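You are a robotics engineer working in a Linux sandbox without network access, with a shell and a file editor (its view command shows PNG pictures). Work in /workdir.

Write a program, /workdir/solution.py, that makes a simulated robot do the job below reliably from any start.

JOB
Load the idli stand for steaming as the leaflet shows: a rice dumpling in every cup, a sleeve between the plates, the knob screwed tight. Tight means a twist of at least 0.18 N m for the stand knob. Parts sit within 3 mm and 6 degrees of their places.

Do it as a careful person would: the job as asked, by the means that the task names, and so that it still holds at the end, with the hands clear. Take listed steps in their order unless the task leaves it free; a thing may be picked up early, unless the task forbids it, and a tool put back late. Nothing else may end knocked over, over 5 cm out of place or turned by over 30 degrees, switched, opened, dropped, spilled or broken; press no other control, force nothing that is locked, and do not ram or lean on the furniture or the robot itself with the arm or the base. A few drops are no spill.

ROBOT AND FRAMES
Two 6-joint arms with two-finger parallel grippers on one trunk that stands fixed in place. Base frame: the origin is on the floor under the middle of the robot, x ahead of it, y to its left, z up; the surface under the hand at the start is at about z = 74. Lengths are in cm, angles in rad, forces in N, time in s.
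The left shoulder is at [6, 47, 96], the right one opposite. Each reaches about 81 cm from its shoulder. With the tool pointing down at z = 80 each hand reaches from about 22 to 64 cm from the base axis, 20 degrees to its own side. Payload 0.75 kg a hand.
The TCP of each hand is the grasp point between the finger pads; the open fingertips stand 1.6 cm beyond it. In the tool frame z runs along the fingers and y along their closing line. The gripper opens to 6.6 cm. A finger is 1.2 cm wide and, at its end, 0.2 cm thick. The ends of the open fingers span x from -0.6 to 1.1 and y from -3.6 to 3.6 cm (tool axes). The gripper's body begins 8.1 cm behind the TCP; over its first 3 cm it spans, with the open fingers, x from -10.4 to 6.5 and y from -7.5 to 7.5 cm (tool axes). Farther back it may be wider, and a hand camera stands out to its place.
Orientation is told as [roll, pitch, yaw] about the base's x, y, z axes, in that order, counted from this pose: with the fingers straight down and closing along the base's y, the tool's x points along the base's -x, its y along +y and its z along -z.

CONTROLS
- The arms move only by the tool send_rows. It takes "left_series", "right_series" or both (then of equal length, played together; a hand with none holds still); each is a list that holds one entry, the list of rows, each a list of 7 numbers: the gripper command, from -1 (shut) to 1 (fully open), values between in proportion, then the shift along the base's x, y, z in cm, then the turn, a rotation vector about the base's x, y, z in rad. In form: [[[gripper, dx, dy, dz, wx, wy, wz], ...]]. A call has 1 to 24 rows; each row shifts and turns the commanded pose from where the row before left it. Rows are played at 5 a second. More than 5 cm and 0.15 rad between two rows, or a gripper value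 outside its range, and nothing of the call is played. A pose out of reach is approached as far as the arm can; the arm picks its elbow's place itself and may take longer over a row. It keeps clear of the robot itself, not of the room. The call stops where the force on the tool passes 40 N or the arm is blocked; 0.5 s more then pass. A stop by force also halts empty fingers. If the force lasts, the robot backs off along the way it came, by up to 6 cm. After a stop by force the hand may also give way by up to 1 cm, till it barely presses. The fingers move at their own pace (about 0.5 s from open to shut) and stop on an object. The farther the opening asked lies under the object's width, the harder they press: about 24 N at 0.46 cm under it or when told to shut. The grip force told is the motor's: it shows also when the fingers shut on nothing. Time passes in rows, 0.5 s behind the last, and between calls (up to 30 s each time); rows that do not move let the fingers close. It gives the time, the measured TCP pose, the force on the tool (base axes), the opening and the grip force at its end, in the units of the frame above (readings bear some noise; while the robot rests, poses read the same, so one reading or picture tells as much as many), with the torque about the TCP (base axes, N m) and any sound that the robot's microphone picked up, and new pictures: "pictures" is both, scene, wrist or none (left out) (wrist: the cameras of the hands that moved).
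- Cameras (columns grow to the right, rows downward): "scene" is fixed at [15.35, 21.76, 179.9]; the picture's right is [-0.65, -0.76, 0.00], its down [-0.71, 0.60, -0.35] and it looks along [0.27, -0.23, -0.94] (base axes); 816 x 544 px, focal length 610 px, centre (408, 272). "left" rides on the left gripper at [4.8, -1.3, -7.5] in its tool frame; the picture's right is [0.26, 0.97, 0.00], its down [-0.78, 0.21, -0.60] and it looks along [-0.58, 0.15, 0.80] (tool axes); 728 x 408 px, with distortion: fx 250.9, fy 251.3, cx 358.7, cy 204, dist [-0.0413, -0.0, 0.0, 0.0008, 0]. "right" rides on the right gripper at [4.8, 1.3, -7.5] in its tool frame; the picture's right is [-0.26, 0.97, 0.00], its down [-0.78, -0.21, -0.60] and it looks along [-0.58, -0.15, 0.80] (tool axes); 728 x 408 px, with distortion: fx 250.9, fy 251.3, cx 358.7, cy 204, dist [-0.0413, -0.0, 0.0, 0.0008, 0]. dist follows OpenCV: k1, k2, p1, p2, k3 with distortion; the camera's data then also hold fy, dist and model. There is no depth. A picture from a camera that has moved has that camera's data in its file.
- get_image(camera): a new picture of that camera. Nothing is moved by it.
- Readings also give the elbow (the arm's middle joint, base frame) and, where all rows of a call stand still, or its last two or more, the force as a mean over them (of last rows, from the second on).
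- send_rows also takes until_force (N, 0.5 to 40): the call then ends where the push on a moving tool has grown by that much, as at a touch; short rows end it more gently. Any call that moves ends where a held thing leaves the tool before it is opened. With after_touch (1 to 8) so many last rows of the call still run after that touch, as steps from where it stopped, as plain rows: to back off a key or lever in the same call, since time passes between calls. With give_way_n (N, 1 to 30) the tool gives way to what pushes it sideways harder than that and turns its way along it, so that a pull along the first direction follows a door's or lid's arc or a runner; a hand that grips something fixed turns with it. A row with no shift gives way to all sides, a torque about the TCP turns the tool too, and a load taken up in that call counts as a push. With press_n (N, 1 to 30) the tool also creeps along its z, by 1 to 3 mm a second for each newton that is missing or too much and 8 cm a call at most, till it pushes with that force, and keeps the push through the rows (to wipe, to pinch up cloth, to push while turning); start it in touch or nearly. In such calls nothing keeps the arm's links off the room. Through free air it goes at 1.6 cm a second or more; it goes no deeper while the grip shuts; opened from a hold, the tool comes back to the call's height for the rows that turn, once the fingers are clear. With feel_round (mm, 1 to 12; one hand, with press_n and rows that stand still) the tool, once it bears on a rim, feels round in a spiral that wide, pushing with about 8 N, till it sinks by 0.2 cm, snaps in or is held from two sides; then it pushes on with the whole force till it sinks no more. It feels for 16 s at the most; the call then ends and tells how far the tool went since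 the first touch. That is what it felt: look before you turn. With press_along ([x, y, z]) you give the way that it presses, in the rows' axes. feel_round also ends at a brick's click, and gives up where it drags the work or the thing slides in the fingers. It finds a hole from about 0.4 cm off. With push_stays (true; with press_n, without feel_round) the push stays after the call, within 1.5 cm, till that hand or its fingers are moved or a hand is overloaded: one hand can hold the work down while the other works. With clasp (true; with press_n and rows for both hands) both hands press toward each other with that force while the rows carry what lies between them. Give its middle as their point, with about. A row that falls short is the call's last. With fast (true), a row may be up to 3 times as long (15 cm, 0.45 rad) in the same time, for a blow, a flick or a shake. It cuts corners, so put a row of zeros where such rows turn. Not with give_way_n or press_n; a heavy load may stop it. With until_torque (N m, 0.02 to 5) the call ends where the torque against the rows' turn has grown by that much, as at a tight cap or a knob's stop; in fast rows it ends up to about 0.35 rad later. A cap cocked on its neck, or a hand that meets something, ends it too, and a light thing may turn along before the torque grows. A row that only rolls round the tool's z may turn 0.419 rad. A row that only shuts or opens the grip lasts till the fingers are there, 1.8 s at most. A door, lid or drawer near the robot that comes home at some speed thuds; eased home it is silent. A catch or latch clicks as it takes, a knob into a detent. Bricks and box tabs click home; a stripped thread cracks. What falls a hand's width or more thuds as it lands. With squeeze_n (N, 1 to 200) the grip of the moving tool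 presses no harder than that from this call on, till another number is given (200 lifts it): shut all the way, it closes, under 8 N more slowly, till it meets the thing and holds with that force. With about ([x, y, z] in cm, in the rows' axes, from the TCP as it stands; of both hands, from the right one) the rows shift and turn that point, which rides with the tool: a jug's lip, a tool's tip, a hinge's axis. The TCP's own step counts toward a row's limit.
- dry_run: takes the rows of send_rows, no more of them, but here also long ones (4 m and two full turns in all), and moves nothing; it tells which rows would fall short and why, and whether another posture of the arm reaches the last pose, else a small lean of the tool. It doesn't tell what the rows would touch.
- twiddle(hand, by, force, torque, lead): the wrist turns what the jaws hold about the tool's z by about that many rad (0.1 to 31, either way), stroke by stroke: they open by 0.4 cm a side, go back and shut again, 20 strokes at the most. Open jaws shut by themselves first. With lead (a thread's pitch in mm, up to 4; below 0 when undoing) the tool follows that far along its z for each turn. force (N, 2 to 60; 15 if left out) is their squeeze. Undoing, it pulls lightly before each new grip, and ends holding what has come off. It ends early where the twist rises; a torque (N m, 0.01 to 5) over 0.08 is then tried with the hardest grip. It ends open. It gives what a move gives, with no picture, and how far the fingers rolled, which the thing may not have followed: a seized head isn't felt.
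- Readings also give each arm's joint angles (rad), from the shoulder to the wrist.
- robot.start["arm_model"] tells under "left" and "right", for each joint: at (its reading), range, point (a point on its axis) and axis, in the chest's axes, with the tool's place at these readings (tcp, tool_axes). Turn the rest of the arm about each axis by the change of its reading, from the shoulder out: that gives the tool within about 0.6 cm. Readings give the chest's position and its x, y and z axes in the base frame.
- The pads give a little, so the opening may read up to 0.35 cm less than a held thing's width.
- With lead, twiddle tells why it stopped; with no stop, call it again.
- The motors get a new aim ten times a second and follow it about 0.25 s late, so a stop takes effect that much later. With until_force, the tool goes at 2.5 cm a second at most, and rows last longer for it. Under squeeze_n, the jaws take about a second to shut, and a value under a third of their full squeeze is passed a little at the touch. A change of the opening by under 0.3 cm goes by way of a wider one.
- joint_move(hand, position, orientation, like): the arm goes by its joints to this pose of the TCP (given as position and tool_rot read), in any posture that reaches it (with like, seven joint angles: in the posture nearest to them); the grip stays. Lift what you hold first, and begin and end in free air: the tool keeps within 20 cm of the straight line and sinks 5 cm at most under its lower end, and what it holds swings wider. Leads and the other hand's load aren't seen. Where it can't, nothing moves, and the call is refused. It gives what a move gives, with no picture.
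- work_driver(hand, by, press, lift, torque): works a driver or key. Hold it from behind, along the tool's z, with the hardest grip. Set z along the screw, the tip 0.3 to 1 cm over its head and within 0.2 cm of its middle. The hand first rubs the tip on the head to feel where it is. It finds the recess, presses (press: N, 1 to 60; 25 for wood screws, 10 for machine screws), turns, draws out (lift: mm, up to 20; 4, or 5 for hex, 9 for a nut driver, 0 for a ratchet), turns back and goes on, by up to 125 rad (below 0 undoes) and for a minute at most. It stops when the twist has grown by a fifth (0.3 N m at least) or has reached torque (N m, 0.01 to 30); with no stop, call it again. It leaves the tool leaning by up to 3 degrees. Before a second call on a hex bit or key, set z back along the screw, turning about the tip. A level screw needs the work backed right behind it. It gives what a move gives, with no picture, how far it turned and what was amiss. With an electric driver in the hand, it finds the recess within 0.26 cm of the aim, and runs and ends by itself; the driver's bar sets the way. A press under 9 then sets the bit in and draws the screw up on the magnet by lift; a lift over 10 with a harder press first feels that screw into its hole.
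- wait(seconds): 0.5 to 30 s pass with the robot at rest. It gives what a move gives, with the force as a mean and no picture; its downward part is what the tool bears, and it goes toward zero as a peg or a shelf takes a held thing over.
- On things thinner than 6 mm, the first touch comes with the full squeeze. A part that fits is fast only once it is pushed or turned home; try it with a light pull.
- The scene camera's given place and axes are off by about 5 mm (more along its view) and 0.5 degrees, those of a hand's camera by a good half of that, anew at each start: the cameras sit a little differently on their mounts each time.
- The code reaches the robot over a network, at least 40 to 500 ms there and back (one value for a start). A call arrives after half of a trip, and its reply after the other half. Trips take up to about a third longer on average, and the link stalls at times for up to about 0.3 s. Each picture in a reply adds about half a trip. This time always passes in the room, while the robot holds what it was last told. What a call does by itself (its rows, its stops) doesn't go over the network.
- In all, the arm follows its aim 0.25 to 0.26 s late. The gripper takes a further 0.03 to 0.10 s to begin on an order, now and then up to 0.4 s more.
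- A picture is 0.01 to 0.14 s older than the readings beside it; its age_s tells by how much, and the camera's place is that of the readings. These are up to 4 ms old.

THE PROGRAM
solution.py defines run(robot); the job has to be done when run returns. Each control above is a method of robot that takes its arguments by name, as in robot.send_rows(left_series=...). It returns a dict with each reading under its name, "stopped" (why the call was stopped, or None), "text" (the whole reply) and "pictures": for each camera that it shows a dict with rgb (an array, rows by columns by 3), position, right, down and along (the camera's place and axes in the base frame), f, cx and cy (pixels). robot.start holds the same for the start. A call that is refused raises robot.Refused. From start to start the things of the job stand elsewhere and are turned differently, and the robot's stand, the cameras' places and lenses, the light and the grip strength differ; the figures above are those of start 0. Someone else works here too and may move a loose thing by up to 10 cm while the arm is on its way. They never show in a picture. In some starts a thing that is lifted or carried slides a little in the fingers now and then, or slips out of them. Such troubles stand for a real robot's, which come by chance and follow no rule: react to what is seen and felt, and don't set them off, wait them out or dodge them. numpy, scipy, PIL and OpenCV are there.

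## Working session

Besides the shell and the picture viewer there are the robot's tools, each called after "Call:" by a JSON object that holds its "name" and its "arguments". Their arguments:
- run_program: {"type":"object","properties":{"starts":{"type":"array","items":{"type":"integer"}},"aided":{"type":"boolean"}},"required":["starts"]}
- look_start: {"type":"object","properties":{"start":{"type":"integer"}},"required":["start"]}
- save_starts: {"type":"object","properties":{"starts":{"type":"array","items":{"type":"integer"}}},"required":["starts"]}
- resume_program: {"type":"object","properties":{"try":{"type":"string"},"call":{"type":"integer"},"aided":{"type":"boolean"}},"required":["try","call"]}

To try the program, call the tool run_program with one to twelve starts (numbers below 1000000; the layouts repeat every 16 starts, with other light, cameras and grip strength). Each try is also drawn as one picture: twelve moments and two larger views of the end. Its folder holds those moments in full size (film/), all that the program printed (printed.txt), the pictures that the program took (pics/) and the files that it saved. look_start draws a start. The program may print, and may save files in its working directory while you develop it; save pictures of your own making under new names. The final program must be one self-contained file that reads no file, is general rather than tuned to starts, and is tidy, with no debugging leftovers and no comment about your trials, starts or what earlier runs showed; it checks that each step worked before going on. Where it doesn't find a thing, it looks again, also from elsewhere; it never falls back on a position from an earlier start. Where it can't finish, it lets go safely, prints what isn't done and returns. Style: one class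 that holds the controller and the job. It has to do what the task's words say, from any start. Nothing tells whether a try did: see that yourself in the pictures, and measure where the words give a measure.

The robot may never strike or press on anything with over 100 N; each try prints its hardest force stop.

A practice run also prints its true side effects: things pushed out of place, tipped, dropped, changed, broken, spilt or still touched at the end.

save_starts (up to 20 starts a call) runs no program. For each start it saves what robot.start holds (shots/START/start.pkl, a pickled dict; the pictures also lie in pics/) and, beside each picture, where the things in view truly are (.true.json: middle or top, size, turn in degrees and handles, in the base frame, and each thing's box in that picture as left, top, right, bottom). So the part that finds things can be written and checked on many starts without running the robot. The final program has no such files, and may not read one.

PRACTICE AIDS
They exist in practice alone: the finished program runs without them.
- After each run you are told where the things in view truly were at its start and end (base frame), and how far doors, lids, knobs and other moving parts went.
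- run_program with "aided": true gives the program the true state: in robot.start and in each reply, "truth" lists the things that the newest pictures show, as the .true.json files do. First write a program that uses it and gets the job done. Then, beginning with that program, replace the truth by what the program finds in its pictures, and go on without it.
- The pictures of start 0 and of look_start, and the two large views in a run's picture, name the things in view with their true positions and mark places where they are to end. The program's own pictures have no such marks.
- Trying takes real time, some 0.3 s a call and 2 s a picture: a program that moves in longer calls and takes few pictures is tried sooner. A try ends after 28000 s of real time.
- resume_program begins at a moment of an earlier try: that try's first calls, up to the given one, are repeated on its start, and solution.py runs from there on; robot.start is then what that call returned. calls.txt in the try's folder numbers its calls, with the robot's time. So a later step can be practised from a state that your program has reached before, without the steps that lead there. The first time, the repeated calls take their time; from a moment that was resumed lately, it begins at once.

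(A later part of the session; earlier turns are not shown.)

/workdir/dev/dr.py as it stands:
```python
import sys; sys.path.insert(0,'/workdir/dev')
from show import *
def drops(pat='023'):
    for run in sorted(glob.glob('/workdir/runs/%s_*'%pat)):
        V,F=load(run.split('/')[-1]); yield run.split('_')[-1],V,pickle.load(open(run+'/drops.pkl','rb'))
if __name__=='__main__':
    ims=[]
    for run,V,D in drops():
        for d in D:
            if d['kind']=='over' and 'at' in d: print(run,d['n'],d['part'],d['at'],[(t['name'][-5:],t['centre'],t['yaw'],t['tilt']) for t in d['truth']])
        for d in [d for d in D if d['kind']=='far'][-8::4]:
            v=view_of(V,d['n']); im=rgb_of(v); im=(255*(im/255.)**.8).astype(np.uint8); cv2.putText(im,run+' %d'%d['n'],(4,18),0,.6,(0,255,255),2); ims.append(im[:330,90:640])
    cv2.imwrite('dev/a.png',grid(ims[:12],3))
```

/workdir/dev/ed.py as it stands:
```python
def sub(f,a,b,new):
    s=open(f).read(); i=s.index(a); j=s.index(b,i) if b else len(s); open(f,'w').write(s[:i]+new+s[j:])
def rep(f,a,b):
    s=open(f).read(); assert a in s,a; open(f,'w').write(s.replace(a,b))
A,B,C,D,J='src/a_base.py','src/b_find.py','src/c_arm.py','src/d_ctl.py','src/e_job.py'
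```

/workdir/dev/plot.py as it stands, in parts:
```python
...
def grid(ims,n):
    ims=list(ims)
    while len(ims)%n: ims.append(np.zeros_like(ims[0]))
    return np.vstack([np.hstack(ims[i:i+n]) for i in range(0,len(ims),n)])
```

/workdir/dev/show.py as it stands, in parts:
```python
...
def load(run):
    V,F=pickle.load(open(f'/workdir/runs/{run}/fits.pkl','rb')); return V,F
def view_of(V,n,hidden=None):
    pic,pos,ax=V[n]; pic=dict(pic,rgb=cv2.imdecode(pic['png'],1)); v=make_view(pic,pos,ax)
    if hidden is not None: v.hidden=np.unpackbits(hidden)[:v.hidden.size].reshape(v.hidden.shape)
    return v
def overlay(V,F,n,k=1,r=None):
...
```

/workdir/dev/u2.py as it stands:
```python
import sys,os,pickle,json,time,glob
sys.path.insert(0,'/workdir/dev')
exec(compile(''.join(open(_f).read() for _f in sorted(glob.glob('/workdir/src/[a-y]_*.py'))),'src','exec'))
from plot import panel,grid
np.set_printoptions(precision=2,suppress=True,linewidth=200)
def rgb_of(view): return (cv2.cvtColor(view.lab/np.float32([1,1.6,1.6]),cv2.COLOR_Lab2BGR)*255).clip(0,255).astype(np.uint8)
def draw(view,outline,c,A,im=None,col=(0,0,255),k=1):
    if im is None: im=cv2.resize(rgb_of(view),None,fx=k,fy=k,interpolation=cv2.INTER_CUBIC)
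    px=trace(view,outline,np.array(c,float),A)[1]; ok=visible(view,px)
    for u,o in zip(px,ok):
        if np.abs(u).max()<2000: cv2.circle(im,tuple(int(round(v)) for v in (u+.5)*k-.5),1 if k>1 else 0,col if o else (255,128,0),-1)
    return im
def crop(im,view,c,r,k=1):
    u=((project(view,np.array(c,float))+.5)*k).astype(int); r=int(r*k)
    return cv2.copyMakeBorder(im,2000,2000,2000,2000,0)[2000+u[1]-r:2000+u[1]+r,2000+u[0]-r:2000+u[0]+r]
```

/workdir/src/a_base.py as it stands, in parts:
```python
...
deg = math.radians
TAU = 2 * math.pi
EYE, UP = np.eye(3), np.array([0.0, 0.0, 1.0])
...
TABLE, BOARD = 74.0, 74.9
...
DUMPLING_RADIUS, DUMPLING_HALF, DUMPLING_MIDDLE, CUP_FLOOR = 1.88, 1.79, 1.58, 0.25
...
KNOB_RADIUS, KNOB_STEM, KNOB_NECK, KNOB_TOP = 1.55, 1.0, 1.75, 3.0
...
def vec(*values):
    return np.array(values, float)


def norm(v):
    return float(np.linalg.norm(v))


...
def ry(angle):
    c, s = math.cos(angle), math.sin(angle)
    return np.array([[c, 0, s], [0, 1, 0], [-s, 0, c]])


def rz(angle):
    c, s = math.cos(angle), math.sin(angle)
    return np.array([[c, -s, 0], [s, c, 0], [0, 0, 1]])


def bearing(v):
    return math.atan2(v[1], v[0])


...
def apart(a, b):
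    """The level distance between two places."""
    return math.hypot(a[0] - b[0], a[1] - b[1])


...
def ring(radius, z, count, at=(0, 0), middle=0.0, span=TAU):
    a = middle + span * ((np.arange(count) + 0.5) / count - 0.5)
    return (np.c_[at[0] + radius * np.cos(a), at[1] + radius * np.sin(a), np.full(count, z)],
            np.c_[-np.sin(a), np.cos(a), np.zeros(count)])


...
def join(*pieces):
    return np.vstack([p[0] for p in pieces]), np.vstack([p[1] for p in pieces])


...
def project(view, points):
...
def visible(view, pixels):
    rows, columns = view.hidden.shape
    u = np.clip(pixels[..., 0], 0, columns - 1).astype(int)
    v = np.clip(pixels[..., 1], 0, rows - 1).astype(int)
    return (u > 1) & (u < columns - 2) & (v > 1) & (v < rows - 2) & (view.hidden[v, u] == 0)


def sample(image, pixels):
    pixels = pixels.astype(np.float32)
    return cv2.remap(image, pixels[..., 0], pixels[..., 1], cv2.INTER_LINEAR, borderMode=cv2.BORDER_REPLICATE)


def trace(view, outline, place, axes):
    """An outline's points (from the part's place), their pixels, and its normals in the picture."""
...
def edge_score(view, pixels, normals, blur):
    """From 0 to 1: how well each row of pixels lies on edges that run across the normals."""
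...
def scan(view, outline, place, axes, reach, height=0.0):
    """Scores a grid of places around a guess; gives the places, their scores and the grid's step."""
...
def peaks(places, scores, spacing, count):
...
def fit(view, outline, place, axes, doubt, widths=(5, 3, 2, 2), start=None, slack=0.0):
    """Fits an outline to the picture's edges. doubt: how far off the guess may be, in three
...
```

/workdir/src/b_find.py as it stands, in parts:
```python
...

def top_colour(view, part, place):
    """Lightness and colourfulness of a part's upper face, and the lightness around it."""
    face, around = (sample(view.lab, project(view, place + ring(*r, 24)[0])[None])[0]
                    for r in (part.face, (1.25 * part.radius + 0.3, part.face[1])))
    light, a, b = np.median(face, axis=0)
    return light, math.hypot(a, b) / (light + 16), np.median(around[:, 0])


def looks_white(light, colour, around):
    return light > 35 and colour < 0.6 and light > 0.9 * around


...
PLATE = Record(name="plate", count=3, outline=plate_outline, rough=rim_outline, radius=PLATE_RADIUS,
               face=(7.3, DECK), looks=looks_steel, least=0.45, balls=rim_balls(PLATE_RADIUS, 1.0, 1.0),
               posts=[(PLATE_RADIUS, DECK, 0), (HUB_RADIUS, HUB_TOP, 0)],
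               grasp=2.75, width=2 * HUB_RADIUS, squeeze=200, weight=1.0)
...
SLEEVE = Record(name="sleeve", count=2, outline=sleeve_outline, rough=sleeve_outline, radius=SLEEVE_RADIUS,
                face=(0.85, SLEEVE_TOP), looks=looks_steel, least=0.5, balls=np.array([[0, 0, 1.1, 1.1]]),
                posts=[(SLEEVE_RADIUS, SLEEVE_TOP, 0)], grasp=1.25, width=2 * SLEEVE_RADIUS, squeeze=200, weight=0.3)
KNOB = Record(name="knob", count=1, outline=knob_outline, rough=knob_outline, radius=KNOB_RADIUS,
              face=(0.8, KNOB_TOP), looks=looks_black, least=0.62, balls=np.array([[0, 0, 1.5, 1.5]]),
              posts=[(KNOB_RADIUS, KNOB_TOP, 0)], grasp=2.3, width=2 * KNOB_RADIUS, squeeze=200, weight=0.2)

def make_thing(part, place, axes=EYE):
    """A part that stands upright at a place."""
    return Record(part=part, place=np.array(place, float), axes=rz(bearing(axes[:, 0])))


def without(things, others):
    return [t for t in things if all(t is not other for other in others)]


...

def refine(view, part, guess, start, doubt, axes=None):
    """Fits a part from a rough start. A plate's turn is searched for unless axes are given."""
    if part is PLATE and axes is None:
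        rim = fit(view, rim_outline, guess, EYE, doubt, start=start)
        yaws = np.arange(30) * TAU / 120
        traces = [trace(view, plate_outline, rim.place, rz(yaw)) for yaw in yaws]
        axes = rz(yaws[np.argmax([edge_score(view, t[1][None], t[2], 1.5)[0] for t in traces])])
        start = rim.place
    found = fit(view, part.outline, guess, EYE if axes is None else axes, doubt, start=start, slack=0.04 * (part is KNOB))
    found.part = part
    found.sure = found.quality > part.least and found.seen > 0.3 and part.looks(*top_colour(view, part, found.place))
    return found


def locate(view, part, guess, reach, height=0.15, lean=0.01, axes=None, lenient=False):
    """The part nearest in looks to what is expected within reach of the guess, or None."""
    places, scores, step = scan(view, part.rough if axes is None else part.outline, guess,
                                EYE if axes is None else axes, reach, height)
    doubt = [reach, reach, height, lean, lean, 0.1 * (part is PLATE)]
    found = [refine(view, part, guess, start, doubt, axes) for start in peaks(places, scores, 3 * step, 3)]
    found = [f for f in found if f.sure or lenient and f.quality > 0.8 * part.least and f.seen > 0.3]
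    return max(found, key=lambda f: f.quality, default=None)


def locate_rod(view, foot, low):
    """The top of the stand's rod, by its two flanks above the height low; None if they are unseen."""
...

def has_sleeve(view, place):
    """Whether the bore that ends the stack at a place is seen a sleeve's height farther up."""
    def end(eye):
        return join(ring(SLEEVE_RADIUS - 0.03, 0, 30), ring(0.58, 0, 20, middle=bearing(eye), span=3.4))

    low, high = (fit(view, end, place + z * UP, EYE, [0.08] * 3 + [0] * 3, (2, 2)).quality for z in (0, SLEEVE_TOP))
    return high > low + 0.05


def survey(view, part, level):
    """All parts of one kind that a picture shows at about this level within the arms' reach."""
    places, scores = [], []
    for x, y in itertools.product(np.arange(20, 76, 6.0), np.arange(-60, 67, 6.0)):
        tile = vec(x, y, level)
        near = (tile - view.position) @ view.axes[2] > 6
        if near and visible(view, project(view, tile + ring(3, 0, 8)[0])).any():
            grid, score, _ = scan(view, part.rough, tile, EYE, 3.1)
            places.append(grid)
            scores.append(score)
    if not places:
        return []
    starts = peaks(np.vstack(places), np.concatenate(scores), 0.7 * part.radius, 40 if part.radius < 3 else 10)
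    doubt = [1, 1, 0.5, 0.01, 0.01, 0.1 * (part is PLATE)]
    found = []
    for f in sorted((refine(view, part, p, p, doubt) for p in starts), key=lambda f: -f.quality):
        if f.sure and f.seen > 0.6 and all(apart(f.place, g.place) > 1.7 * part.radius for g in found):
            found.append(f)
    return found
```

View /workdir/dev/a.png

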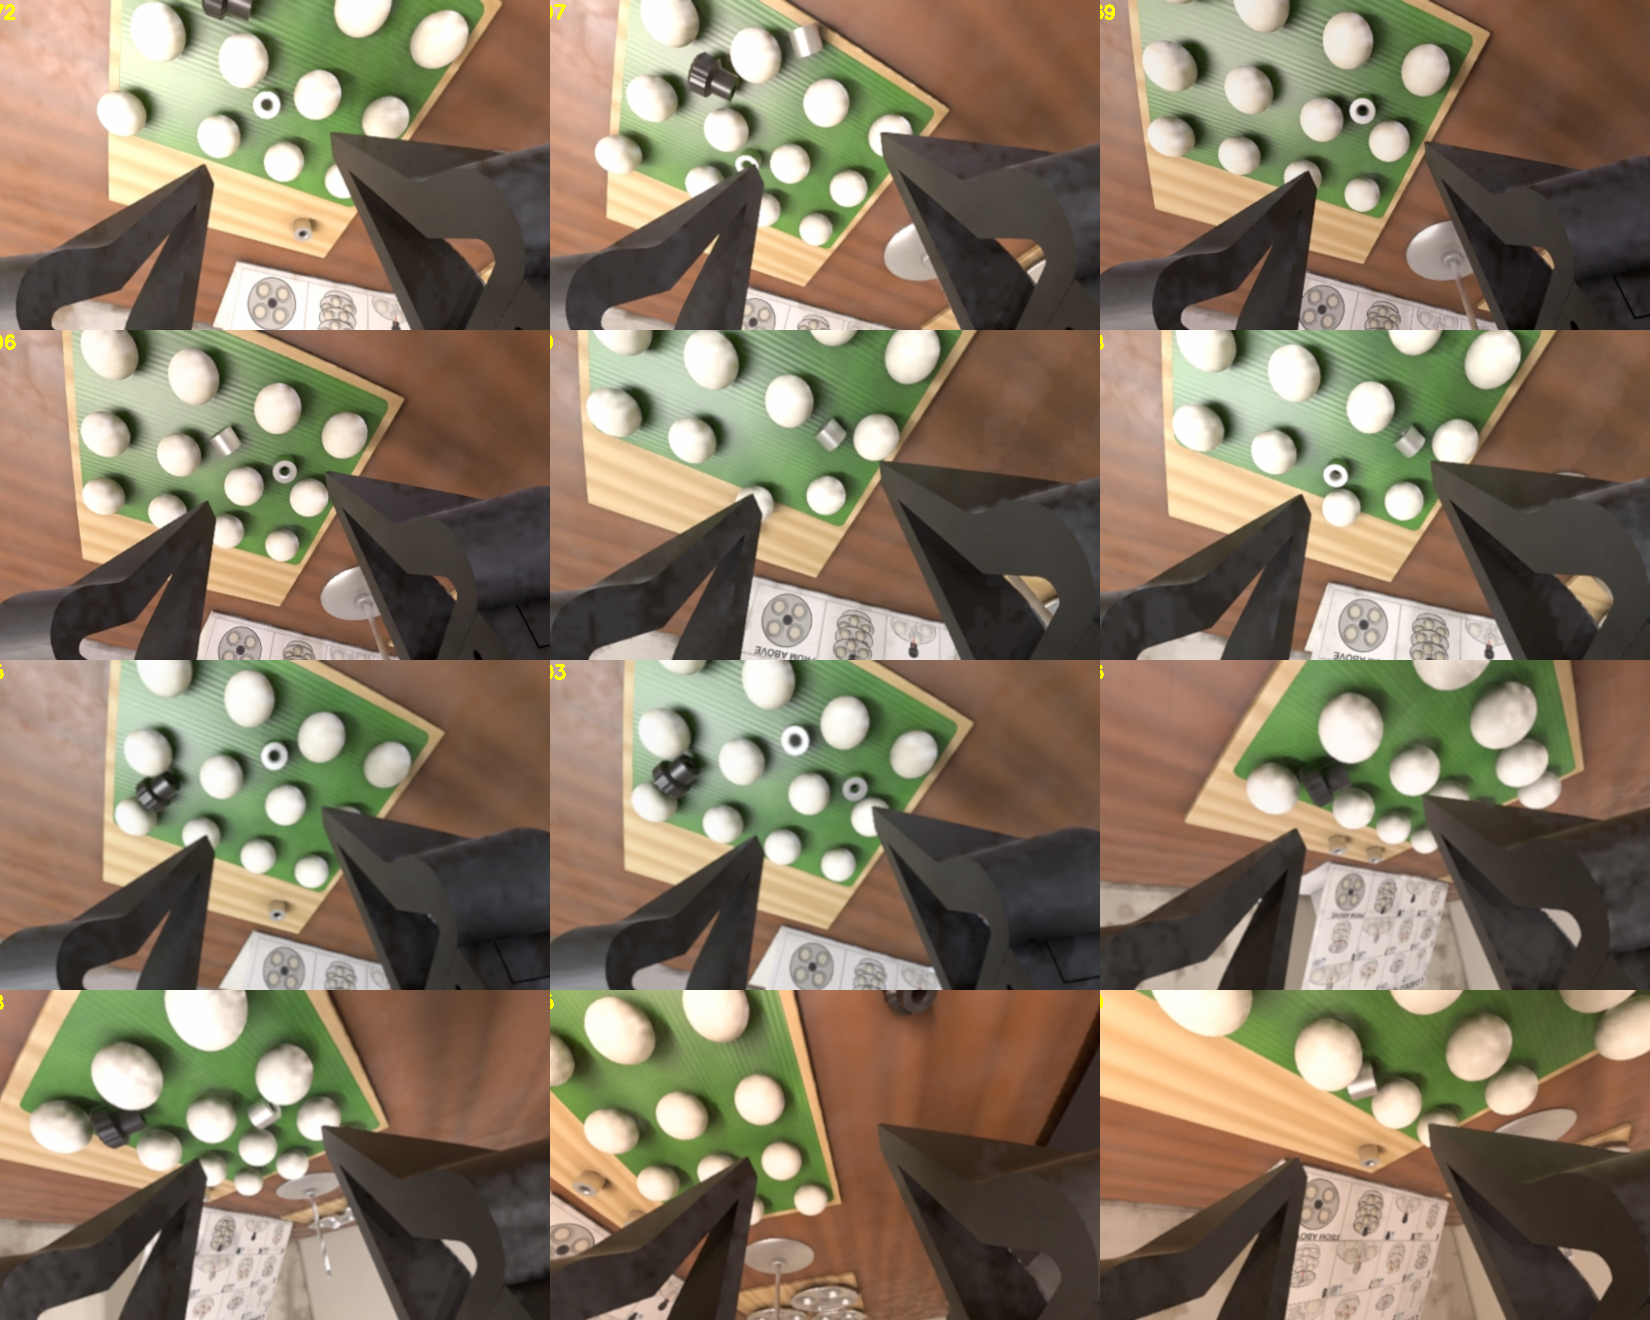

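```bash
cd /workdir && cat > dev/edit3.py <<'EOF'
import sys; sys.path.insert(0,'dev')
from ed import *
sub(B,"def top_colour(","def looks_white(",'''def upright(axes):
    return axes[2, 2] > 0.85


def middle_of(thing):
    """The point of a thing's axis at which it is held."""
    return thing.place + thing.part.grasp * thing.axes[:, 2]


def top_colour(view, thing):
    """Lightness and colourfulness of a thing's upper face, and the lightness around it."""
    part = thing.part
    radius, middle = (part.face[0], thing.place + part.face[1] * UP) if upright(thing.axes) else (0.4, middle_of(thing))
    face, around = (sample(view.lab, project(view, middle + ring(r, 0, 24)[0])[None])[0]
                    for r in (radius, 1.25 * part.radius + 0.3))
    light, a, b = np.median(face, axis=0)
    return light, math.hypot(a, b) / (light + 16), np.median(around[:, 0])


''')
rep(B,"part.looks(*top_colour(view, part, found.place))","part.looks(*top_colour(view, found))")
sub(B,"def make_thing(","def without(",'''# How a part may rest: its axes, and the height of its foot.
STANDING = [(EYE, 0.0)]
FALLEN = {SLEEVE.name: [(rz(k * TAU / 12) @ ry(deg(90)), 1.05) for k in range(6)],
          KNOB.name: [(rz(k * TAU / 12) @ ry(deg(80)), 1.2) for k in range(12)] + [(ry(deg(180)), KNOB_TOP)]}


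def make_thing(part, place, axes=EYE):
    """A part at a place; one that is about upright is taken to be quite so."""
    return Record(part=part, place=np.array(place, float), axes=rz(bearing(axes[:, 0])) if upright(axes) else axes)


''')
sub(B,"def refine(","def has_sleeve(",'''def refine(view, part, guess, start, doubt, axes=None):
    """Fits a part from a rough start. A plate's turn is searched for unless axes are given."""
    if part is PLATE and axes is None:
        rim = fit(view, rim_outline, guess, EYE, doubt, start=start)
        yaws = np.arange(30) * TAU / 120
        traces = [trace(view, plate_outline, rim.place, rz(yaw)) for yaw in yaws]
        axes = rz(yaws[np.argmax([edge_score(view, t[1][None], t[2], 1.5)[0] for t in traces])])
        start = rim.place
    found = fit(view, part.outline, guess, EYE if axes is None else axes, doubt, start=start, slack=0.04 * (part is KNOB))
    found.part = part
    found.sure = found.quality > part.least and found.seen > 0.3 and part.looks(*top_colour(view, found))
    return found


def locate(view, part, guess, reach, height=0.15, lean=0.01, axes=None, lenient=False):
    """The part nearest in looks to what is expected within reach of the guess, or None."""
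    places, scores, step = scan(view, part.rough if axes is None else part.outline, guess,
                                EYE if axes is None else axes, reach, height)
    doubt = [reach, reach, height, lean, lean, 0.1 if part is PLATE else lean]
    found = [refine(view, part, guess, start, doubt, axes) for start in peaks(places, scores, 3 * step, 3)]
    found = [f for f in found if f.sure or lenient and f.quality > 0.8 * part.least and f.seen > 0.3]
    return max(found, key=lambda f: f.quality, default=None)


''')
sub(B,"def survey(",None,'''def survey(view, part, level, poses=STANDING):
    """All parts of one kind that a picture shows within the arms' reach, resting at about this level."""
    farthest = 200 if part.radius >= DUMPLING_RADIUS else 32
    tiles = [vec(x, y, level) for x, y in itertools.product(np.arange(20, 76, 6.0), np.arange(-60, 67, 6.0))]
    tiles = [tile for tile in tiles if (tile - view.position) @ view.axes[2] > 6 and norm(tile - view.position) < farthest
             and visible(view, project(view, tile + ring(3, 0, 8)[0])).any()]
    fits = []
    for axes, height in poses if tiles else []:
        places, scores, _ = zip(*(scan(view, part.rough, tile + height * UP, axes, 3.1) for tile in tiles))
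        count, lean = (40 if part.radius < 3 else 10, 0.01) if upright(axes) else (6, 0.15)
        doubt = [1, 1, 0.5, lean, lean, 0.1 if part is PLATE else lean]
        fits += [refine(view, part, start, start, doubt, None if upright(axes) else axes)
                 for start in peaks(np.vstack(places), np.concatenate(scores), 0.7 * part.radius, count)]
    found = []
    for f in sorted(fits, key=lambda f: -f.quality):
        if f.sure and f.seen > 0.6 and all(apart(middle_of(f), middle_of(g)) > 1.7 * part.radius for g in found):
            found.append(f)
    return found
''')
EOF
python3 dev/edit3.py
cat > dev/dr2.py <<'EOF'
from dr import *
from multiprocessing import Pool
def one(a):
    run,V,D=a; out=[]
    for d in D:
        if d['kind']=='over': continue
        v=view_of(V,d['n'],d['hidden']); s='%s %d %s %s\n'%(run,d['n'],d['kind'],[(t['centre'],t['yaw'],t['tilt']) for t in d['truth']])
        for part in (SLEEVE,KNOB):
            t0=time.time(); F=survey(v,part,BOARD,STANDING+FALLEN[part.name])
            for f in F:
                c=f.place+f.axes[:,2]*(.9 if part is SLEEVE else 1.5); e=min([apart(c,t['centre']) for t in d['truth']]+[99]) if part is SLEEVE else -1
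                s+='     %s %s q %.2f seen %.2f lean %.0f yaw %.0f e %.1f dist %.0f %s\n'%(part.name,c,f.quality,f.seen,np.degrees(math.acos(np.clip(f.axes[2,2],-1,1))),np.degrees(bearing(f.axes[:,2])),e,norm(c-v.position),np.round(top_colour(v,f),2))
            s+='   t %.1f\n'%(time.time()-t0)
        out.append(s)
    return ''.join(out)
if __name__=='__main__':
    L=list(drops())[:int(sys.argv[1])]
    open('dev/dr2.txt','w').write(''.join(Pool(2).map(one,L)))
EOF
cd /workdir && time OMP_NUM_THREADS=1 python3 dev/dr2.py 2; head -120 dev/dr2.txt
```

```text
start10 51 far [([64.4, -7.7, 75.8], 89.0, 0), ([62.9, -16.2, 75.8], 174.0, 0)]
     sleeve [ 62.86 -16.25  75.63] q 0.89 seen 1.00 lean 0 yaw 145 e 0.1 dist 31 [79.58  0.22 81.62]
     sleeve [64.27 -7.8  75.79] q 0.84 seen 1.00 lean 93 yaw 30 e 0.2 dist 34 [70.2   0.23 74.3 ]
     sleeve [ 45.9  -20.67  76.22] q 0.79 seen 1.00 lean 92 yaw 90 e 17.6 dist 22 [32.    0.14 45.18]
     sleeve [ 45.98 -24.01  75.68] q 0.74 seen 1.00 lean 96 yaw 89 e 18.6 dist 23 [79.31  0.33 59.77]
   t 1.5
     knob [ 45.84 -21.31  76.49] q 0.88 seen 1.00 lean 75 yaw -92 e -1.0 dist 22 [34.4   0.16 58.83]
   t 3.0
start10 53 far [([64.4, -7.7, 75.8], 89.0, 0), ([62.9, -16.2, 75.8], 174.0, 0)]
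     sleeve [ 39.41 -23.1   76.56] q 0.70 seen 1.00 lean 89 yaw -1 e 24.5 dist 21 [82.21  0.49 66.79]
     sleeve [ 55.63 -26.54  75.93] q 0.55 seen 1.00 lean 0 yaw 16 e 12.6 dist 29 [58.34  0.37 59.84]
     sleeve [ 45.76 -20.72  75.95] q 0.53 seen 1.00 lean 94 yaw 153 e 17.7 dist 22 [23.31  0.28 33.51]
     sleeve [ 43.77 -13.23  75.76] q 0.52 seen 0.67 lean 0 yaw 94 e 19.4 dist 21 [99.89  0.   81.37]
   t 1.4
     knob [ 45.96 -21.33  76.24] q 0.81 seen 1.00 lean 92 yaw -90 e -1.0 dist 22 [26.6   0.15 65.5 ]
   t 3.2
start10 55 far [([64.4, -7.7, 75.8], 89.0, 0), ([62.9, -16.2, 75.8], 174.0, 0)]
     sleeve [ 62.86 -16.23  75.57] q 0.96 seen 1.00 lean 0 yaw 69 e 0.0 dist 30 [75.05  0.22 81.49]
     sleeve [ 44.1  -12.01  75.8 ] q 0.59 seen 0.66 lean 0 yaw -39 e 19.3 dist 26 [95.43  0.15 43.61]
     sleeve [ 55.1  -13.01  76.08] q 0.58 seen 0.71 lean 85 yaw 31 e 8.4 dist 27 [94.43  0.18 29.72]
     sleeve [44.04 -6.26 75.89] q 0.51 seen 0.62 lean 94 yaw -2 e 20.4 dist 30 [80.14  0.29 45.76]
     sleeve [ 45.87 -20.42  75.65] q 0.51 seen 1.00 lean 0 yaw 96 e 17.5 dist 22 [22.7   0.24 28.24]
   t 1.3
     knob [ 45.82 -21.45  76.84] q 0.85 seen 1.00 lean 89 yaw -90 e -1.0 dist 21 [27.38  0.18 42.33]
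   t 2.9
start10 57 far [([64.4, -7.7, 75.8], 89.0, 0), ([62.9, -16.2, 75.8], 174.0, 0)]
     sleeve [ 58.9  -29.63  75.89] q 0.64 seen 1.00 lean 82 yaw 89 e 14.0 dist 25 [99.87  0.01 94.71]
     sleeve [ 62.03 -29.72  76.1 ] q 0.61 seen 1.00 lean 82 yaw 89 e 13.5 dist 28 [90.99  0.49 88.63]
     sleeve [ 57.42 -20.11  75.85] q 0.60 seen 0.63 lean 94 yaw 121 e 6.7 dist 27 [99.77  0.05 70.36]
     sleeve [ 58.93 -11.33  75.9 ] q 0.55 seen 1.00 lean 102 yaw 64 e 6.3 dist 32 [99.92  0.   98.25]
     sleeve [ 58.17 -12.75  75.74] q 0.53 seen 1.00 lean 0 yaw 147 e 5.9 dist 31 [99.86  0.01 98.04]
   t 1.5
     knob [ 57.06 -19.31  76.16] q 0.64 seen 0.61 lean 81 yaw 88 e -1.0 dist 26 [22.9   0.17 56.62]
   t 3.2
start10 72 far [([64.4, -7.7, 75.8], 89.0, 0), ([52.1, -16.5, 75.8], 173.0, 0)]
     sleeve [64.33 -7.73 75.63] q 0.92 seen 1.00 lean 0 yaw 94 e 0.1 dist 31 [76.72  0.23 80.87]
     sleeve [ 51.88 -16.56  76.02] q 0.89 seen 1.00 lean 0 yaw -176 e 0.2 dist 23 [99.89  0.   61.76]
     sleeve [ 46.55 -20.86  75.98] q 0.85 seen 0.69 lean 88 yaw -1 e 7.1 dist 22 [33.16  0.37 57.37]
     sleeve [56.24 -7.81 76.08] q 0.59 seen 0.66 lean 82 yaw 118 e 8.2 dist 26 [99.86  0.02 48.77]
   t 1.4
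   t 3.1
start10 74 far [([64.4, -7.7, 75.8], 89.0, 0), ([52.1, -16.5, 75.8], 173.0, 0)]
     sleeve [ 51.92 -16.5   75.82] q 0.87 seen 1.00 lean 0 yaw 171 e 0.2 dist 22 [99.94  0.   60.6 ]
     sleeve [ 56.88 -14.13  75.84] q 0.54 seen 0.73 lean 0 yaw -12 e 5.3 dist 24 [98.73  0.05 61.36]
   t 1.4
     knob [ 45.87 -21.21  76.37] q 0.80 seen 1.00 lean 89 yaw -91 e -1.0 dist 21 [22.23  0.19 49.56]
   t 3.3
start10 76 far [([64.4, -7.7, 75.8], 89.0, 0), ([52.1, -16.5, 75.8], 173.0, 0)]
     sleeve [ 51.94 -16.58  75.79] q 0.85 seen 1.00 lean 0 yaw 129 e 0.2 dist 22 [61.29  0.2  46.81]
     sleeve [ 45.83 -20.45  75.98] q 0.60 seen 0.66 lean 88 yaw 2 e 7.4 dist 21 [25.24  0.21 29.99]
     sleeve [49.07 -5.33 76.  ] q 0.51 seen 1.00 lean 90 yaw 56 e 11.6 dist 28 [99.12  0.14 90.3 ]
   t 1.6
   t 3.4
start10 78 far [([64.4, -7.7, 75.8], 89.0, 0), ([52.1, -16.5, 75.8], 173.0, 0)]
     sleeve [ 51.95 -16.66  75.76] q 0.58 seen 1.00 lean 0 yaw 10 e 0.2 dist 21 [70.26  0.19 48.15]
     sleeve [58.51 -4.15 75.79] q 0.53 seen 1.00 lean 100 yaw 68 e 6.9 dist 32 [99.87  0.   99.37]
   t 1.5
   t 3.0
start10 80 near [([64.4, -7.7, 75.8], 89.0, 0), ([52.1, -16.5, 75.8], 173.0, 0)]
     sleeve [ 51.92 -16.55  75.78] q 0.88 seen 1.00 lean 0 yaw 175 e 0.2 dist 14 [99.89  0.   52.63]
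     sleeve [ 55.62 -28.09  76.07] q 0.65 seen 0.63 lean 81 yaw 30 e 12.1 dist 20 [38.63  0.27 30.45]
   t 1.7
   t 3.6
start10 82 near [([64.4, -7.7, 75.8], 89.0, 0), ([52.1, -16.5, 75.8], 173.0, 0)]
     sleeve [64.31 -7.89 75.69] q 0.88 seen 1.00 lean 0 yaw -90 e 0.2 dist 28 [63.65  0.26 45.5 ]
     sleeve [ 51.96 -16.64  75.7 ] q 0.57 seen 1.00 lean 0 yaw -23 e 0.2 dist 15 [64.93  0.18 43.3 ]
     sleeve [59.14 -2.23 75.76] q 0.55 seen 1.00 lean 102 yaw 63 e 7.6 dist 29 [97.82  0.02 96.69]
     sleeve [ 51.63 -11.6   75.98] q 0.55 seen 0.75 lean 87 yaw 153 e 4.9 dist 18 [96.29  0.11 48.04]
     sleeve [66.36 -7.36 75.71] q 0.53 seen 0.68 lean 0 yaw -88 e 2.0 dist 30 [39.01  0.38 54.5 ]
   t 1.8
   t 3.7
start10 97 far [([40.3, -15.9, 75.9], -45.0, 90), ([52.1, -16.5, 75.8], 173.0, 0)]
     sleeve [ 52.01 -16.57  75.63] q 0.88 seen 0.63 lean 0 yaw -167 e 0.1 dist 26 [98.13  0.02 30.72]
     sleeve [ 40.17 -15.87  75.74] q 0.60 seen 1.00 lean 0 yaw 74 e 0.1 dist 23 [64.88  0.21 47.57]
     sleeve [ 40.16 -19.77  75.94] q 0.59 seen 0.73 lean 89 yaw 27 e 3.9 dist 23 [67.    0.49 75.35]
     sleeve [56.78 -7.38 75.92] q 0.56 seen 1.00 lean 0 yaw -152 e 10.2 dist 30 [99.89  0.02 94.07]
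     sleeve [ 56.73 -20.41  75.97] q 0.56 seen 0.69 lean 89 yaw 117 e 6.1 dist 29 [99.95  0.01 77.68]
     sleeve [ 55.   -12.31  75.91] q 0.56 seen 0.68 lean 85 yaw -1 e 5.1 dist 28 [60.77  0.27 40.12]
     sleeve [ 54.81 -19.    75.73] q 0.51 seen 0.64 lean 0 yaw -91 e 3.7 dist 28 [53.62  0.19 28.82]
   t 1.3
     knob [43.07 -6.02 76.05] q 0.72 seen 0.61 lean 85 yaw 30 e -1.0 dist 24 [32.99  0.29 50.66]
     knob [ 45.32 -21.31  76.39] q 0.66 seen 1.00 lean 0 yaw -86 e -1.0 dist 24 [23.65  0.18 68.54]
   t 3.0
start10 99 far [([40.3, -15.9, 75.9], -45.0, 90), ([52.1, -16.5, 75.8], 173.0, 0)]
     sleeve [ 51.99 -16.59  75.72] q 0.89 seen 1.00 lean 0 yaw 178 e 0.1 dist 28 [94.38  0.11 47.29]
     sleeve [49.47 -6.03 75.92] q 0.60 seen 0.63 lean 91 yaw 152 e 10.8 dist 26 [80.86  0.19 25.98]
     sleeve [ 57.35 -20.99  75.86] q 0.54 seen 1.00 lean 95 yaw 1 e 6.9 dist 32 [99.85  0.   93.04]
   t 1.3
     knob [ 46.14 -21.5   75.93] q 0.89 seen 0.67 lean 95 yaw -89 e -1.0 dist 26 [19.24  0.23 60.06]
     knob [48.89 -5.12 76.19] q 0.66 seen 0.65 lean 92 yaw -179 e -1.0 dist 25 [19.15  0.71 51.05]
   t 3.0
start10 101 far [([40.3, -15.9, 75.9], -45.0, 90), ([52.1, -16.5, 75.8], 173.0, 0)]
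     sleeve [ 51.91 -16.6   75.77] q 0.75 seen 1.00 lean 0 yaw 145 e 0.2 dist 23 [83.3   0.16 49.21]
     sleeve [57.32 -6.73 75.89] q 0.53 seen 0.61 lean 91 yaw 154 e 11.1 dist 30 [99.83  0.   69.69]
     sleeve [ 40.72 -16.75  76.11] q 0.50 seen 1.00 lean 87 yaw 36 e 0.9 dist 21 [51.18  0.39 58.66]
   t 1.4
   t 3.3
start10 103 far [([40.3, -15.9, 75.9], -45.0, 90), ([52.1, -16.5, 75.8], 173.0, 0)]
     sleeve [ 40.13 -16.12  75.79] q 0.94 seen 1.00 lean 89 yaw 44 e 0.3 dist 18 [77.2   0.2  43.53]
     sleeve [ 52.04 -16.63  75.63] q 0.59 seen 1.00 lean 0 yaw 161 e 0.1 dist 23 [83.81  0.16 51.37]
     sleeve [ 59.02 -12.24  75.93] q 0.58 seen 0.75 lean 92 yaw 60 e 8.1 dist 30 [99.9  0.  96.5]
     sleeve [51.69 -4.2  75.84] q 0.55 seen 1.00 lean 97 yaw 92 e 12.3 dist 31 [99.98  0.   99.75]
     sleeve [ 46.43 -21.98  75.64] q 0.54 seen 1.00 lean 92 yaw 87 e 7.9 dist 18 [34.13  0.08 29.58]
   t 1.6
   t 3.5
start10 105 near [([40.3, -15.9, 75.9], -45.0, 90), ([52.1, -16.5, 75.8], 173.0, 0)]
     sleeve [ 51.95 -16.6   75.75] q 0.92 seen 1.00 lean 0 yaw -178 e 0.2 dist 23 [81.2   0.17 52.52]
     sleeve [58.29 -6.94 75.7 ] q 0.52 seen 0.86 lean 99 yaw 91 e 11.4 dist 30 [99.63  0.08 87.32]
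   t 1.8
   t 3.9
start10 107 near [([40.3, -15.9, 75.9], -45.0, 90), ([52.1, -16.5, 75.8], 173.0, 0)]
     sleeve [ 40.17 -16.08  75.79] q 0.92 seen 1.00 lean 89 yaw 45 e 0.2 dist 14 [53.08  0.43 44.18]
     sleeve [53.4  -2.19 75.79] q 0.56 seen 1.00 lean 98 yaw 66 e 14.4 dist 32 [99.93  0.   99.84]
     sleeve [ 47.04 -21.85  75.88] q 0.54 seen 1.00 lean 91 yaw 87 e 7.4 dist 15 [24.9   0.18 24.68]
     sleeve [45.17 -1.48 75.78] q 0.53 seen 1.00 lean 0 yaw -29 e 15.2 dist 28 [97.78  0.04 75.61]
     sleeve [ 59.92 -19.36  75.88] q 0.52 seen 0.76 lean 92 yaw 30 e 8.3 dist 27 [99.92  0.   99.34]
   t 1.7
   t 3.5
start11 47 far [([63.9, -11.0, 75.8], 93.0, 0), ([64.3, -18.0, 75.8], 93.0, 0)]
     sleeve [ 39.8  -27.33  76.47] q 0.73 seen 1.00 lean 87 yaw 3 e 26.2 dist 23 [69.75  0.42 59.56]
real	1m18.270s
user	2m30.593s
sys	0m0.464s
```

```bash
cd /workdir && cat > dev/edit4.py <<'EOF'
import sys; sys.path.insert(0,'dev')
from ed import *
sub(B,"def survey(",None,'''def candidates(view, part, level, poses=STANDING):
    """Fits of a part wherever a picture suggests one within the arms' reach, resting at about this level."""
    farthest = 200 if part.radius >= DUMPLING_RADIUS else 32
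    tiles = [vec(x, y, level) for x, y in itertools.product(np.arange(20, 76, 6.0), np.arange(-60, 67, 6.0))]
    tiles = [tile for tile in tiles if (tile - view.position) @ view.axes[2] > 6 and norm(tile - view.position) < farthest
             and visible(view, project(view, tile + ring(3, 0, 8)[0])).any()]
    fits = []
    for axes, height in poses if tiles else []:
        places, scores, _ = zip(*(scan(view, part.rough, tile + height * UP, axes, 3.1) for tile in tiles))
        count, lean = (40 if part.radius < 3 else 10, 0.01) if upright(axes) else (10, 0.15)
        doubt = [1, 1, 0.5, lean, lean, 0.1 if part is PLATE else lean]
        fits += [refine(view, part, start, start, doubt, None if upright(axes) else axes)
                 for start in peaks(np.vstack(places), np.concatenate(scores), 0.7 * part.radius, count)]
    return [f for f in fits if f.sure and f.seen > 0.6]


def distinct(fits):
    """The best of each cluster of fits, the best first."""
    found = []
    for f in sorted(fits, key=lambda f: -f.quality):
        if all(apart(middle_of(f), middle_of(g)) > 0.85 * (f.part.radius + g.part.radius) for g in found):
            found.append(f)
    return found


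def survey(view, part, level):
    """All upright parts of one kind that a picture shows."""
    return distinct(candidates(view, part, level))


def survey_small(views, part, level):
    """The sleeves or knobs, upright or fallen, on which several pictures agree."""
    found = []
    for f in [f for view in views for f in candidates(view, part, level, STANDING + FALLEN[part.name])]:
        doubt = [0.2] * 3 + [0.01 if upright(f.axes) else 0.06] * 3
        fits = [g for g in (refine(view, part, f.place, f.place, doubt, f.axes) for view in views) if g.seen > 0.6]
        if len(fits) > 1:
            f.quality = np.mean([g.quality * (1 if g.sure else 0.7) for g in fits])
            f.place = np.mean([g.place for g in fits], axis=0)
            found.append(f)
    return distinct([f for f in found if f.quality > 0.55])
''')
EOF
python3 dev/edit4.py
cat > dev/dr2.py <<'EOF'
from dr import *
import u2
from multiprocessing import Pool
def one(a):
    run,V,D=a; out=[]; G={}
    for d in D:
        if d['kind']=='far': G.setdefault(tuple(d['at']),[]).append(d)
    memo={}; c0=u2.candidates
    def cand(v,part,*a):
        if (id(v),part.name) not in memo: memo[id(v),part.name]=c0(v,part,*a)
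        return [Record(**vars(f)) for f in memo[id(v),part.name]]
    u2.candidates=cand; keep=[]
    for at,ds in G.items():
        vs=[view_of(V,d['n'],d['hidden']) for d in ds]; keep+=vs; T=ds[0]['truth']
        s='%s %s %s at %s %s\n'%(run,[d['n'] for d in ds],ds[0]['part'],np.array(at),[(t['centre'],t['yaw'],t['tilt']) for t in T])
        for label,views in (('012',vs[:3]),('all',vs)):
          for part in (SLEEVE,KNOB):
            for f in survey_small(views,part,BOARD):
                c=f.place+f.axes[:,2]*(.9 if part is SLEEVE else 1.5); e=min([apart(c,t['centre']) for t in T]+[99]) if part is SLEEVE else -1
                s+='     %s %s %s q %.2f lean %.0f yaw %.0f e %.1f L %s\n'%(label,part.name,c,f.quality,np.degrees(math.acos(np.clip(f.axes[2,2],-1,1))),np.degrees(bearing(f.axes[:,2])),e,np.round([top_colour(v,f)[0] for v in views]))
        out.append(s)
    u2.candidates=c0
    return ''.join(out)
if __name__=='__main__':
    L=list(drops())[:int(sys.argv[1])]
    open('dev/dr2.txt','w').write(''.join(Pool(2).map(one,L)))
EOF
cd /workdir && time OMP_NUM_THREADS=1 python3 dev/dr2.py 8; grep -v "  all" dev/dr2.txt
```

```text
start10 [51, 53, 55, 57] knob at [ 46.87 -18.95  87.73] [([64.4, -7.7, 75.8], 89.0, 0), ([62.9, -16.2, 75.8], 174.0, 0)]
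     012 sleeve [ 62.89 -16.23  75.57] q 0.93 lean 0 yaw 69 e 0.0 L [80. 30. 75.]
     012 knob [ 45.89 -21.32  76.38] q 0.89 lean 92 yaw -90 e -1.0 L [35. 27. 27.]
start10 [72, 74, 76, 78] sleeve at [ 51.36 -16.31  85.69] [([64.4, -7.7, 75.8], 89.0, 0), ([52.1, -16.5, 75.8], 173.0, 0)]
     012 sleeve [ 51.93 -16.54  75.82] q 0.88 lean 0 yaw 129 e 0.2 L [100. 100.  61.]
     012 sleeve [ 45.86 -20.45  76.02] q 0.57 lean 88 yaw 2 e 7.4 L [39. 28. 25.]
start10 [97, 99, 101, 103] sleeve at [ 43.16 -12.99  89.42] [([40.3, -15.9, 75.9], -45.0, 90), ([52.1, -16.5, 75.8], 173.0, 0)]
     012 sleeve [ 40.13 -15.99  75.9 ] q 0.90 lean 88 yaw 45 e 0.2 L [91. 73. 99.]
     012 sleeve [ 52.01 -16.58  75.65] q 0.85 lean 0 yaw -167 e 0.1 L [98. 94. 83.]
     012 knob [ 46.08 -21.46  75.94] q 0.91 lean 95 yaw -89 e -1.0 L [30. 17. 32.]
start11 [47, 49, 51, 53] knob at [ 42.29 -19.26  89.52] [([63.9, -11.0, 75.8], 93.0, 0), ([64.3, -18.0, 75.8], 93.0, 0)]
start11 [69, 71, 73, 75] sleeve at [ 46.6  -14.26  88.03] [([47.7, -14.1, 75.8], 97.0, 0), ([64.3, -18.0, 75.8], 93.0, 0)]
     012 sleeve [ 47.47 -14.46  75.78] q 0.91 lean 0 yaw -74 e 0.4 L [84. 95. 49.]
     012 sleeve [ 64.21 -18.37  75.58] q 0.90 lean 0 yaw 29 e 0.4 L [ 8. 63. 66.]
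     012 sleeve [ 49.88 -22.82  75.78] q 0.55 lean 93 yaw 56 e 9.0 L [50. 36. 67.]
start11 [96, 98, 100, 102] sleeve at [ 44.54 -17.24  89.42] [([47.7, -14.1, 75.8], 97.0, 0), ([47.5, -20.1, 75.9], -36.0, 90)]
     012 sleeve [ 47.49 -14.4   75.65] q 0.89 lean 0 yaw -178 e 0.4 L [71. 91. 49.]
     012 sleeve [ 47.17 -20.38  75.82] q 0.86 lean 89 yaw 54 e 0.4 L [65. 71. 60.]
start2 [47, 49, 51, 53] knob at [ 42.23 -19.54  89.28] [([64.4, -12.3, 75.8], 86.0, 0), ([63.9, -17.8, 75.8], 12.0, 0)]
     012 sleeve [ 63.91 -17.7   75.69] q 0.90 lean 0 yaw -155 e 0.1 L [64. 60. 63.]
     012 knob [ 41.42 -19.23  76.44] q 0.74 lean 0 yaw 122 e -1.0 L [17. 30. 15.]
start2 [69, 71, 73, 75] sleeve at [ 50.35 -14.27  86.68] [([51.0, -12.8, 75.9], 156.0, 90), ([63.9, -17.8, 75.8], 12.0, 0)]
     012 sleeve [ 50.91 -12.72  75.83] q 0.84 lean 89 yaw 66 e 0.1 L [65. 61. 65.]
     012 sleeve [ 63.88 -17.75  75.67] q 0.77 lean 0 yaw 51 e 0.1 L [15. 69. 74.]
start2 [98, 100, 102, 104] sleeve at [ 50.77 -16.87  85.98] [([51.0, -12.8, 75.9], 156.0, 90), ([55.9, -18.0, 75.8], -162.0, 180)]
     012 sleeve [ 55.83 -17.97  75.76] q 0.90 lean 0 yaw 160 e 0.1 L [100.  99.  60.]
     012 sleeve [ 50.88 -12.72  75.84] q 0.84 lean 89 yaw 66 e 0.1 L [67. 68. 60.]
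start3 [51, 53, 55, 57] knob at [ 53.71 -17.17  85.53] [([65.6, -4.4, 75.8], 91.0, 0), ([65.7, -11.4, 75.8], 91.0, 0)]
     012 sleeve [65.67 -4.61 75.95] q 0.66 lean 86 yaw 29 e 0.2 L [53. 63. 58.]
     012 knob [ 55.05 -21.46  76.12] q 0.81 lean 88 yaw -33 e -1.0 L [26. 14. 34.]
start3 [75, 77, 79, 81] sleeve at [ 48.7  -13.43  87.61] [([65.6, -4.4, 75.8], 91.0, 0), ([47.7, -12.7, 75.8], 72.0, 0)]
     012 sleeve [ 48.06 -12.93  75.94] q 0.82 lean 0 yaw -36 e 0.4 L [ 92. 100.  49.]
     012 knob [ 55.19 -21.56  75.98] q 0.71 lean 91 yaw -34 e -1.0 L [20. 28. 25.]
start3 [103, 105, 107, 109] sleeve at [ 48.87 -10.86  88.52] [([49.2, -6.4, 75.8], 180.0, 180), ([47.7, -12.8, 75.8], 73.0, 0)]
     012 sleeve [49.51 -6.59 75.85] q 0.84 lean 0 yaw -69 e 0.4 L [65. 93. 54.]
     012 sleeve [ 48.04 -13.02  75.97] q 0.84 lean 0 yaw 87 e 0.4 L [100. 100.  54.]
start5 [50, 52, 54, 56] knob at [ 52.01 -17.68  84.85] [([64.3, -3.2, 75.8], 89.0, 0), ([64.2, -10.2, 75.8], 89.0, 0)]
     012 knob [ 54.53 -19.66  76.09] q 0.80 lean 71 yaw -37 e -1.0 L [21. 20. 21.]
start5 [72, 74, 76, 78] sleeve at [ 45.27 -13.54  88.54] [([64.3, -3.2, 75.8], 89.0, 0), ([46.6, -11.5, 75.9], -86.0, 90)]
     012 sleeve [ 46.61 -11.95  75.89] q 0.84 lean 88 yaw 2 e 0.5 L [100.  89.  93.]
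     012 knob [ 54.62 -19.79  75.99] q 0.85 lean 79 yaw -35 e -1.0 L [19. 11. 21.]
start5 [98, 100, 102] sleeve at [52.63 -8.74 85.8 ] [([54.0, -8.6, 75.8], 153.0, 0), ([46.6, -11.5, 75.9], -86.0, 90)]
     012 sleeve [53.96 -9.14 75.9 ] q 0.85 lean 0 yaw 140 e 0.5 L [98. 42. 46.]
     012 sleeve [ 46.55 -11.89  75.93] q 0.81 lean 91 yaw 3 e 0.4 L [82. 64. 94.]
start6 [51, 53, 55, 57] knob at [ 39.34 -17.24  91.15] [([64.9, -6.5, 75.8], 89.0, 0), ([64.7, -13.5, 75.8], 89.0, 0)]
start6 [75, 77, 79] sleeve at [ 58.18 -13.76  82.7 ] [([64.9, -6.5, 75.8], 89.0, 0), ([57.2, -15.0, 75.9], 57.0, 90)]
     012 sleeve [65.2  -6.53 75.6 ] q 0.89 lean 0 yaw 38 e 0.3 L [61. 53. 62.]
     012 sleeve [ 57.36 -15.24  76.03] q 0.73 lean 91 yaw 146 e 0.3 L [65. 55. 75.]
start6 [99, 101, 103] sleeve at [ 53.39 -10.55  85.36] [([54.3, -10.5, 75.8], 148.0, 0), ([57.2, -15.0, 75.9], 57.0, 90)]
     012 sleeve [ 54.47 -10.65  75.81] q 0.82 lean 0 yaw -138 e 0.2 L [100.  45.  55.]
     012 sleeve [ 57.41 -15.18  75.94] q 0.70 lean 94 yaw 146 e 0.3 L [29. 89. 58.]
start7 [47, 49, 51] knob at [ 61.17 -25.28  81.69] [([64.6, -10.3, 75.8], 94.0, 0), ([63.4, -17.7, 75.8], -82.0, 0)]
     012 sleeve [ 63.07 -18.08  75.83] q 0.94 lean 0 yaw 79 e 0.5 L [94. 66. 77.]
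     012 sleeve [75.92 -5.22 76.3 ] q 0.60 lean 89 yaw 33 e 12.4 L [76. 66. 82.]
     012 sleeve [76.39 -8.21 76.11] q 0.56 lean 90 yaw 52 e 12.0 L [73. 73. 75.]
     012 sleeve [ 64.3  -25.81  75.91] q 0.56 lean 89 yaw 160 e 8.2 L [20. 56. 24.]
     012 knob [ 64.41 -26.28  76.56] q 0.95 lean 84 yaw -17 e -1.0 L [20. 37. 20.]
start7 [82, 84, 86, 88] sleeve at [ 38.85 -16.25  91.38] [([64.4, -10.3, 75.8], 84.0, 0), ([36.8, -16.5, 75.0], -68.0, 90)]
     012 sleeve [ 36.23 -16.62  75.78] q 0.66 lean 88 yaw 24 e 0.6 L [72. 76. 66.]
start8 [57, 59, 61, 63] sleeve at [ 47.44 -15.13  88.11] [([46.8, -14.3, 75.8], 44.0, 0), ([64.4, -22.6, 75.8], 86.0, 0)]
     012 sleeve [ 64.32 -22.54  75.52] q 0.87 lean 0 yaw 146 e 0.1 L [ 9. 64. 71.]
     012 sleeve [ 46.46 -14.33  75.85] q 0.86 lean 0 yaw -72 e 0.3 L [67. 90. 47.]
     012 knob [ 63.89 -28.04  76.18] q 0.92 lean 86 yaw -28 e -1.0 L [22. 12. 27.]
start8 [82, 84, 86, 88] sleeve at [ 47.02 -19.    88.22] [([46.8, -14.3, 75.8], 44.0, 0), ([47.4, -19.2, 75.8], 104.0, 0)]
     012 sleeve [ 46.46 -14.34  75.8 ] q 0.88 lean 0 yaw -10 e 0.3 L [58. 94. 48.]
     012 sleeve [ 47.2  -19.2   75.76] q 0.85 lean 0 yaw 110 e 0.2 L [96. 98. 44.]
     012 knob [ 63.88 -28.08  76.15] q 0.97 lean 0 yaw 80 e -1.0 L [14. 25. 23.]
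real	3m20.344s
user	6m31.808s
sys	0m0.764s
```

```bash
cd /workdir && cat > dev/t.py <<'EOF'
from dr import *
ims=[]
for run,ns in (('11',(47,49,51)),('6',(51,53,55)),('2',(47,49,51)),('8',(35,))):
    V,F=load('023_start'+run)
    for n in ns:
        n=min(V,key=lambda k:abs(k-n)); im=overlay(V,F,n); cv2.putText(im,run,(4,40),0,.6,(0,255,255),2); ims.append(cv2.resize(im,None,fx=.75,fy=.75,interpolation=cv2.INTER_AREA))
cv2.imwrite('dev/a.png',grid(ims,3))
EOF
python3 dev/t.py; grep -B6 -A3 Trouble runs/023_start8/log.txt | cut -c1-200;  grep -B6 -A3 Trouble runs/023_start7/log.txt | cut -c1-200
```

```text
== #32 t=80 drop knob
    #35 knob [ 63.54 -31.04  74.71] None
Trouble the knob is not where it was
== #38 t=91 drop sleeve
    #41 sleeve [ 64.61 -15.52  74.7 ] ('d', [0.03, -0.01, -0.02], 'q 0.89 seen 1.00', [-0.1, 0.0, 0.0])
   took t=111.2 sleeve [ 64.64 -15.53  74.68] yaw 73 tilt 42 w 2.0 [(64.9, -15.7, 78.5, 87.0, 0), (64.4, -22.6, 75.8, 86.0, 0)]
DROP knob [ 61.17 -25.28  81.69] [{'name': 'spacer sleeve', 'centre': [64.6, -10.3, 75.8], 'size': [2.2, 2.2, 1.8], 'yaw': 94.0, 'tilt': 0, 'foot_top_z': [74.9, 76.7]}, {'name': 'spacer sleeve', 'cent
  seen [('spacer sleeve', [64.6, -10.3, 75.8], 94.0, 0), ('spacer sleeve', [63.4, -17.7, 75.8], -82.0, 0)]
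  seen [('spacer sleeve', [64.6, -10.3, 75.8], 94.0, 0), ('spacer sleeve', [63.4, -17.7, 75.8], -82.0, 0)]
  seen [('spacer sleeve', [64.6, -10.3, 75.8], 94.0, 0), ('spacer sleeve', [63.4, -17.7, 75.8], -82.0, 0)]
== #51 t=100 drop sleeve
    #54 sleeve [ 64.29 -10.6   74.85] ('d', [0.11, -0.06, 0.17], 'q 0.85 seen 1.00', [-0.0, 0.1, 0.0])
Trouble the sleeve slipped out of the fingers
== #64 t=117 drop sleeve
    #67 sleeve [ 63.07 -18.12  74.89] ('d', [-0.03, -0.0, 0.02], 'q 0.90 seen 1.00', [0.1, 0.1, -0.0])
   took t=130.7 sleeve [ 63.04 -18.12  74.91] yaw -18 tilt 42 w 1.98 [(64.4, -10.3, 75.8, 84.0, 0), (63.4, -17.8, 78.7, -83.0, 1)]
```

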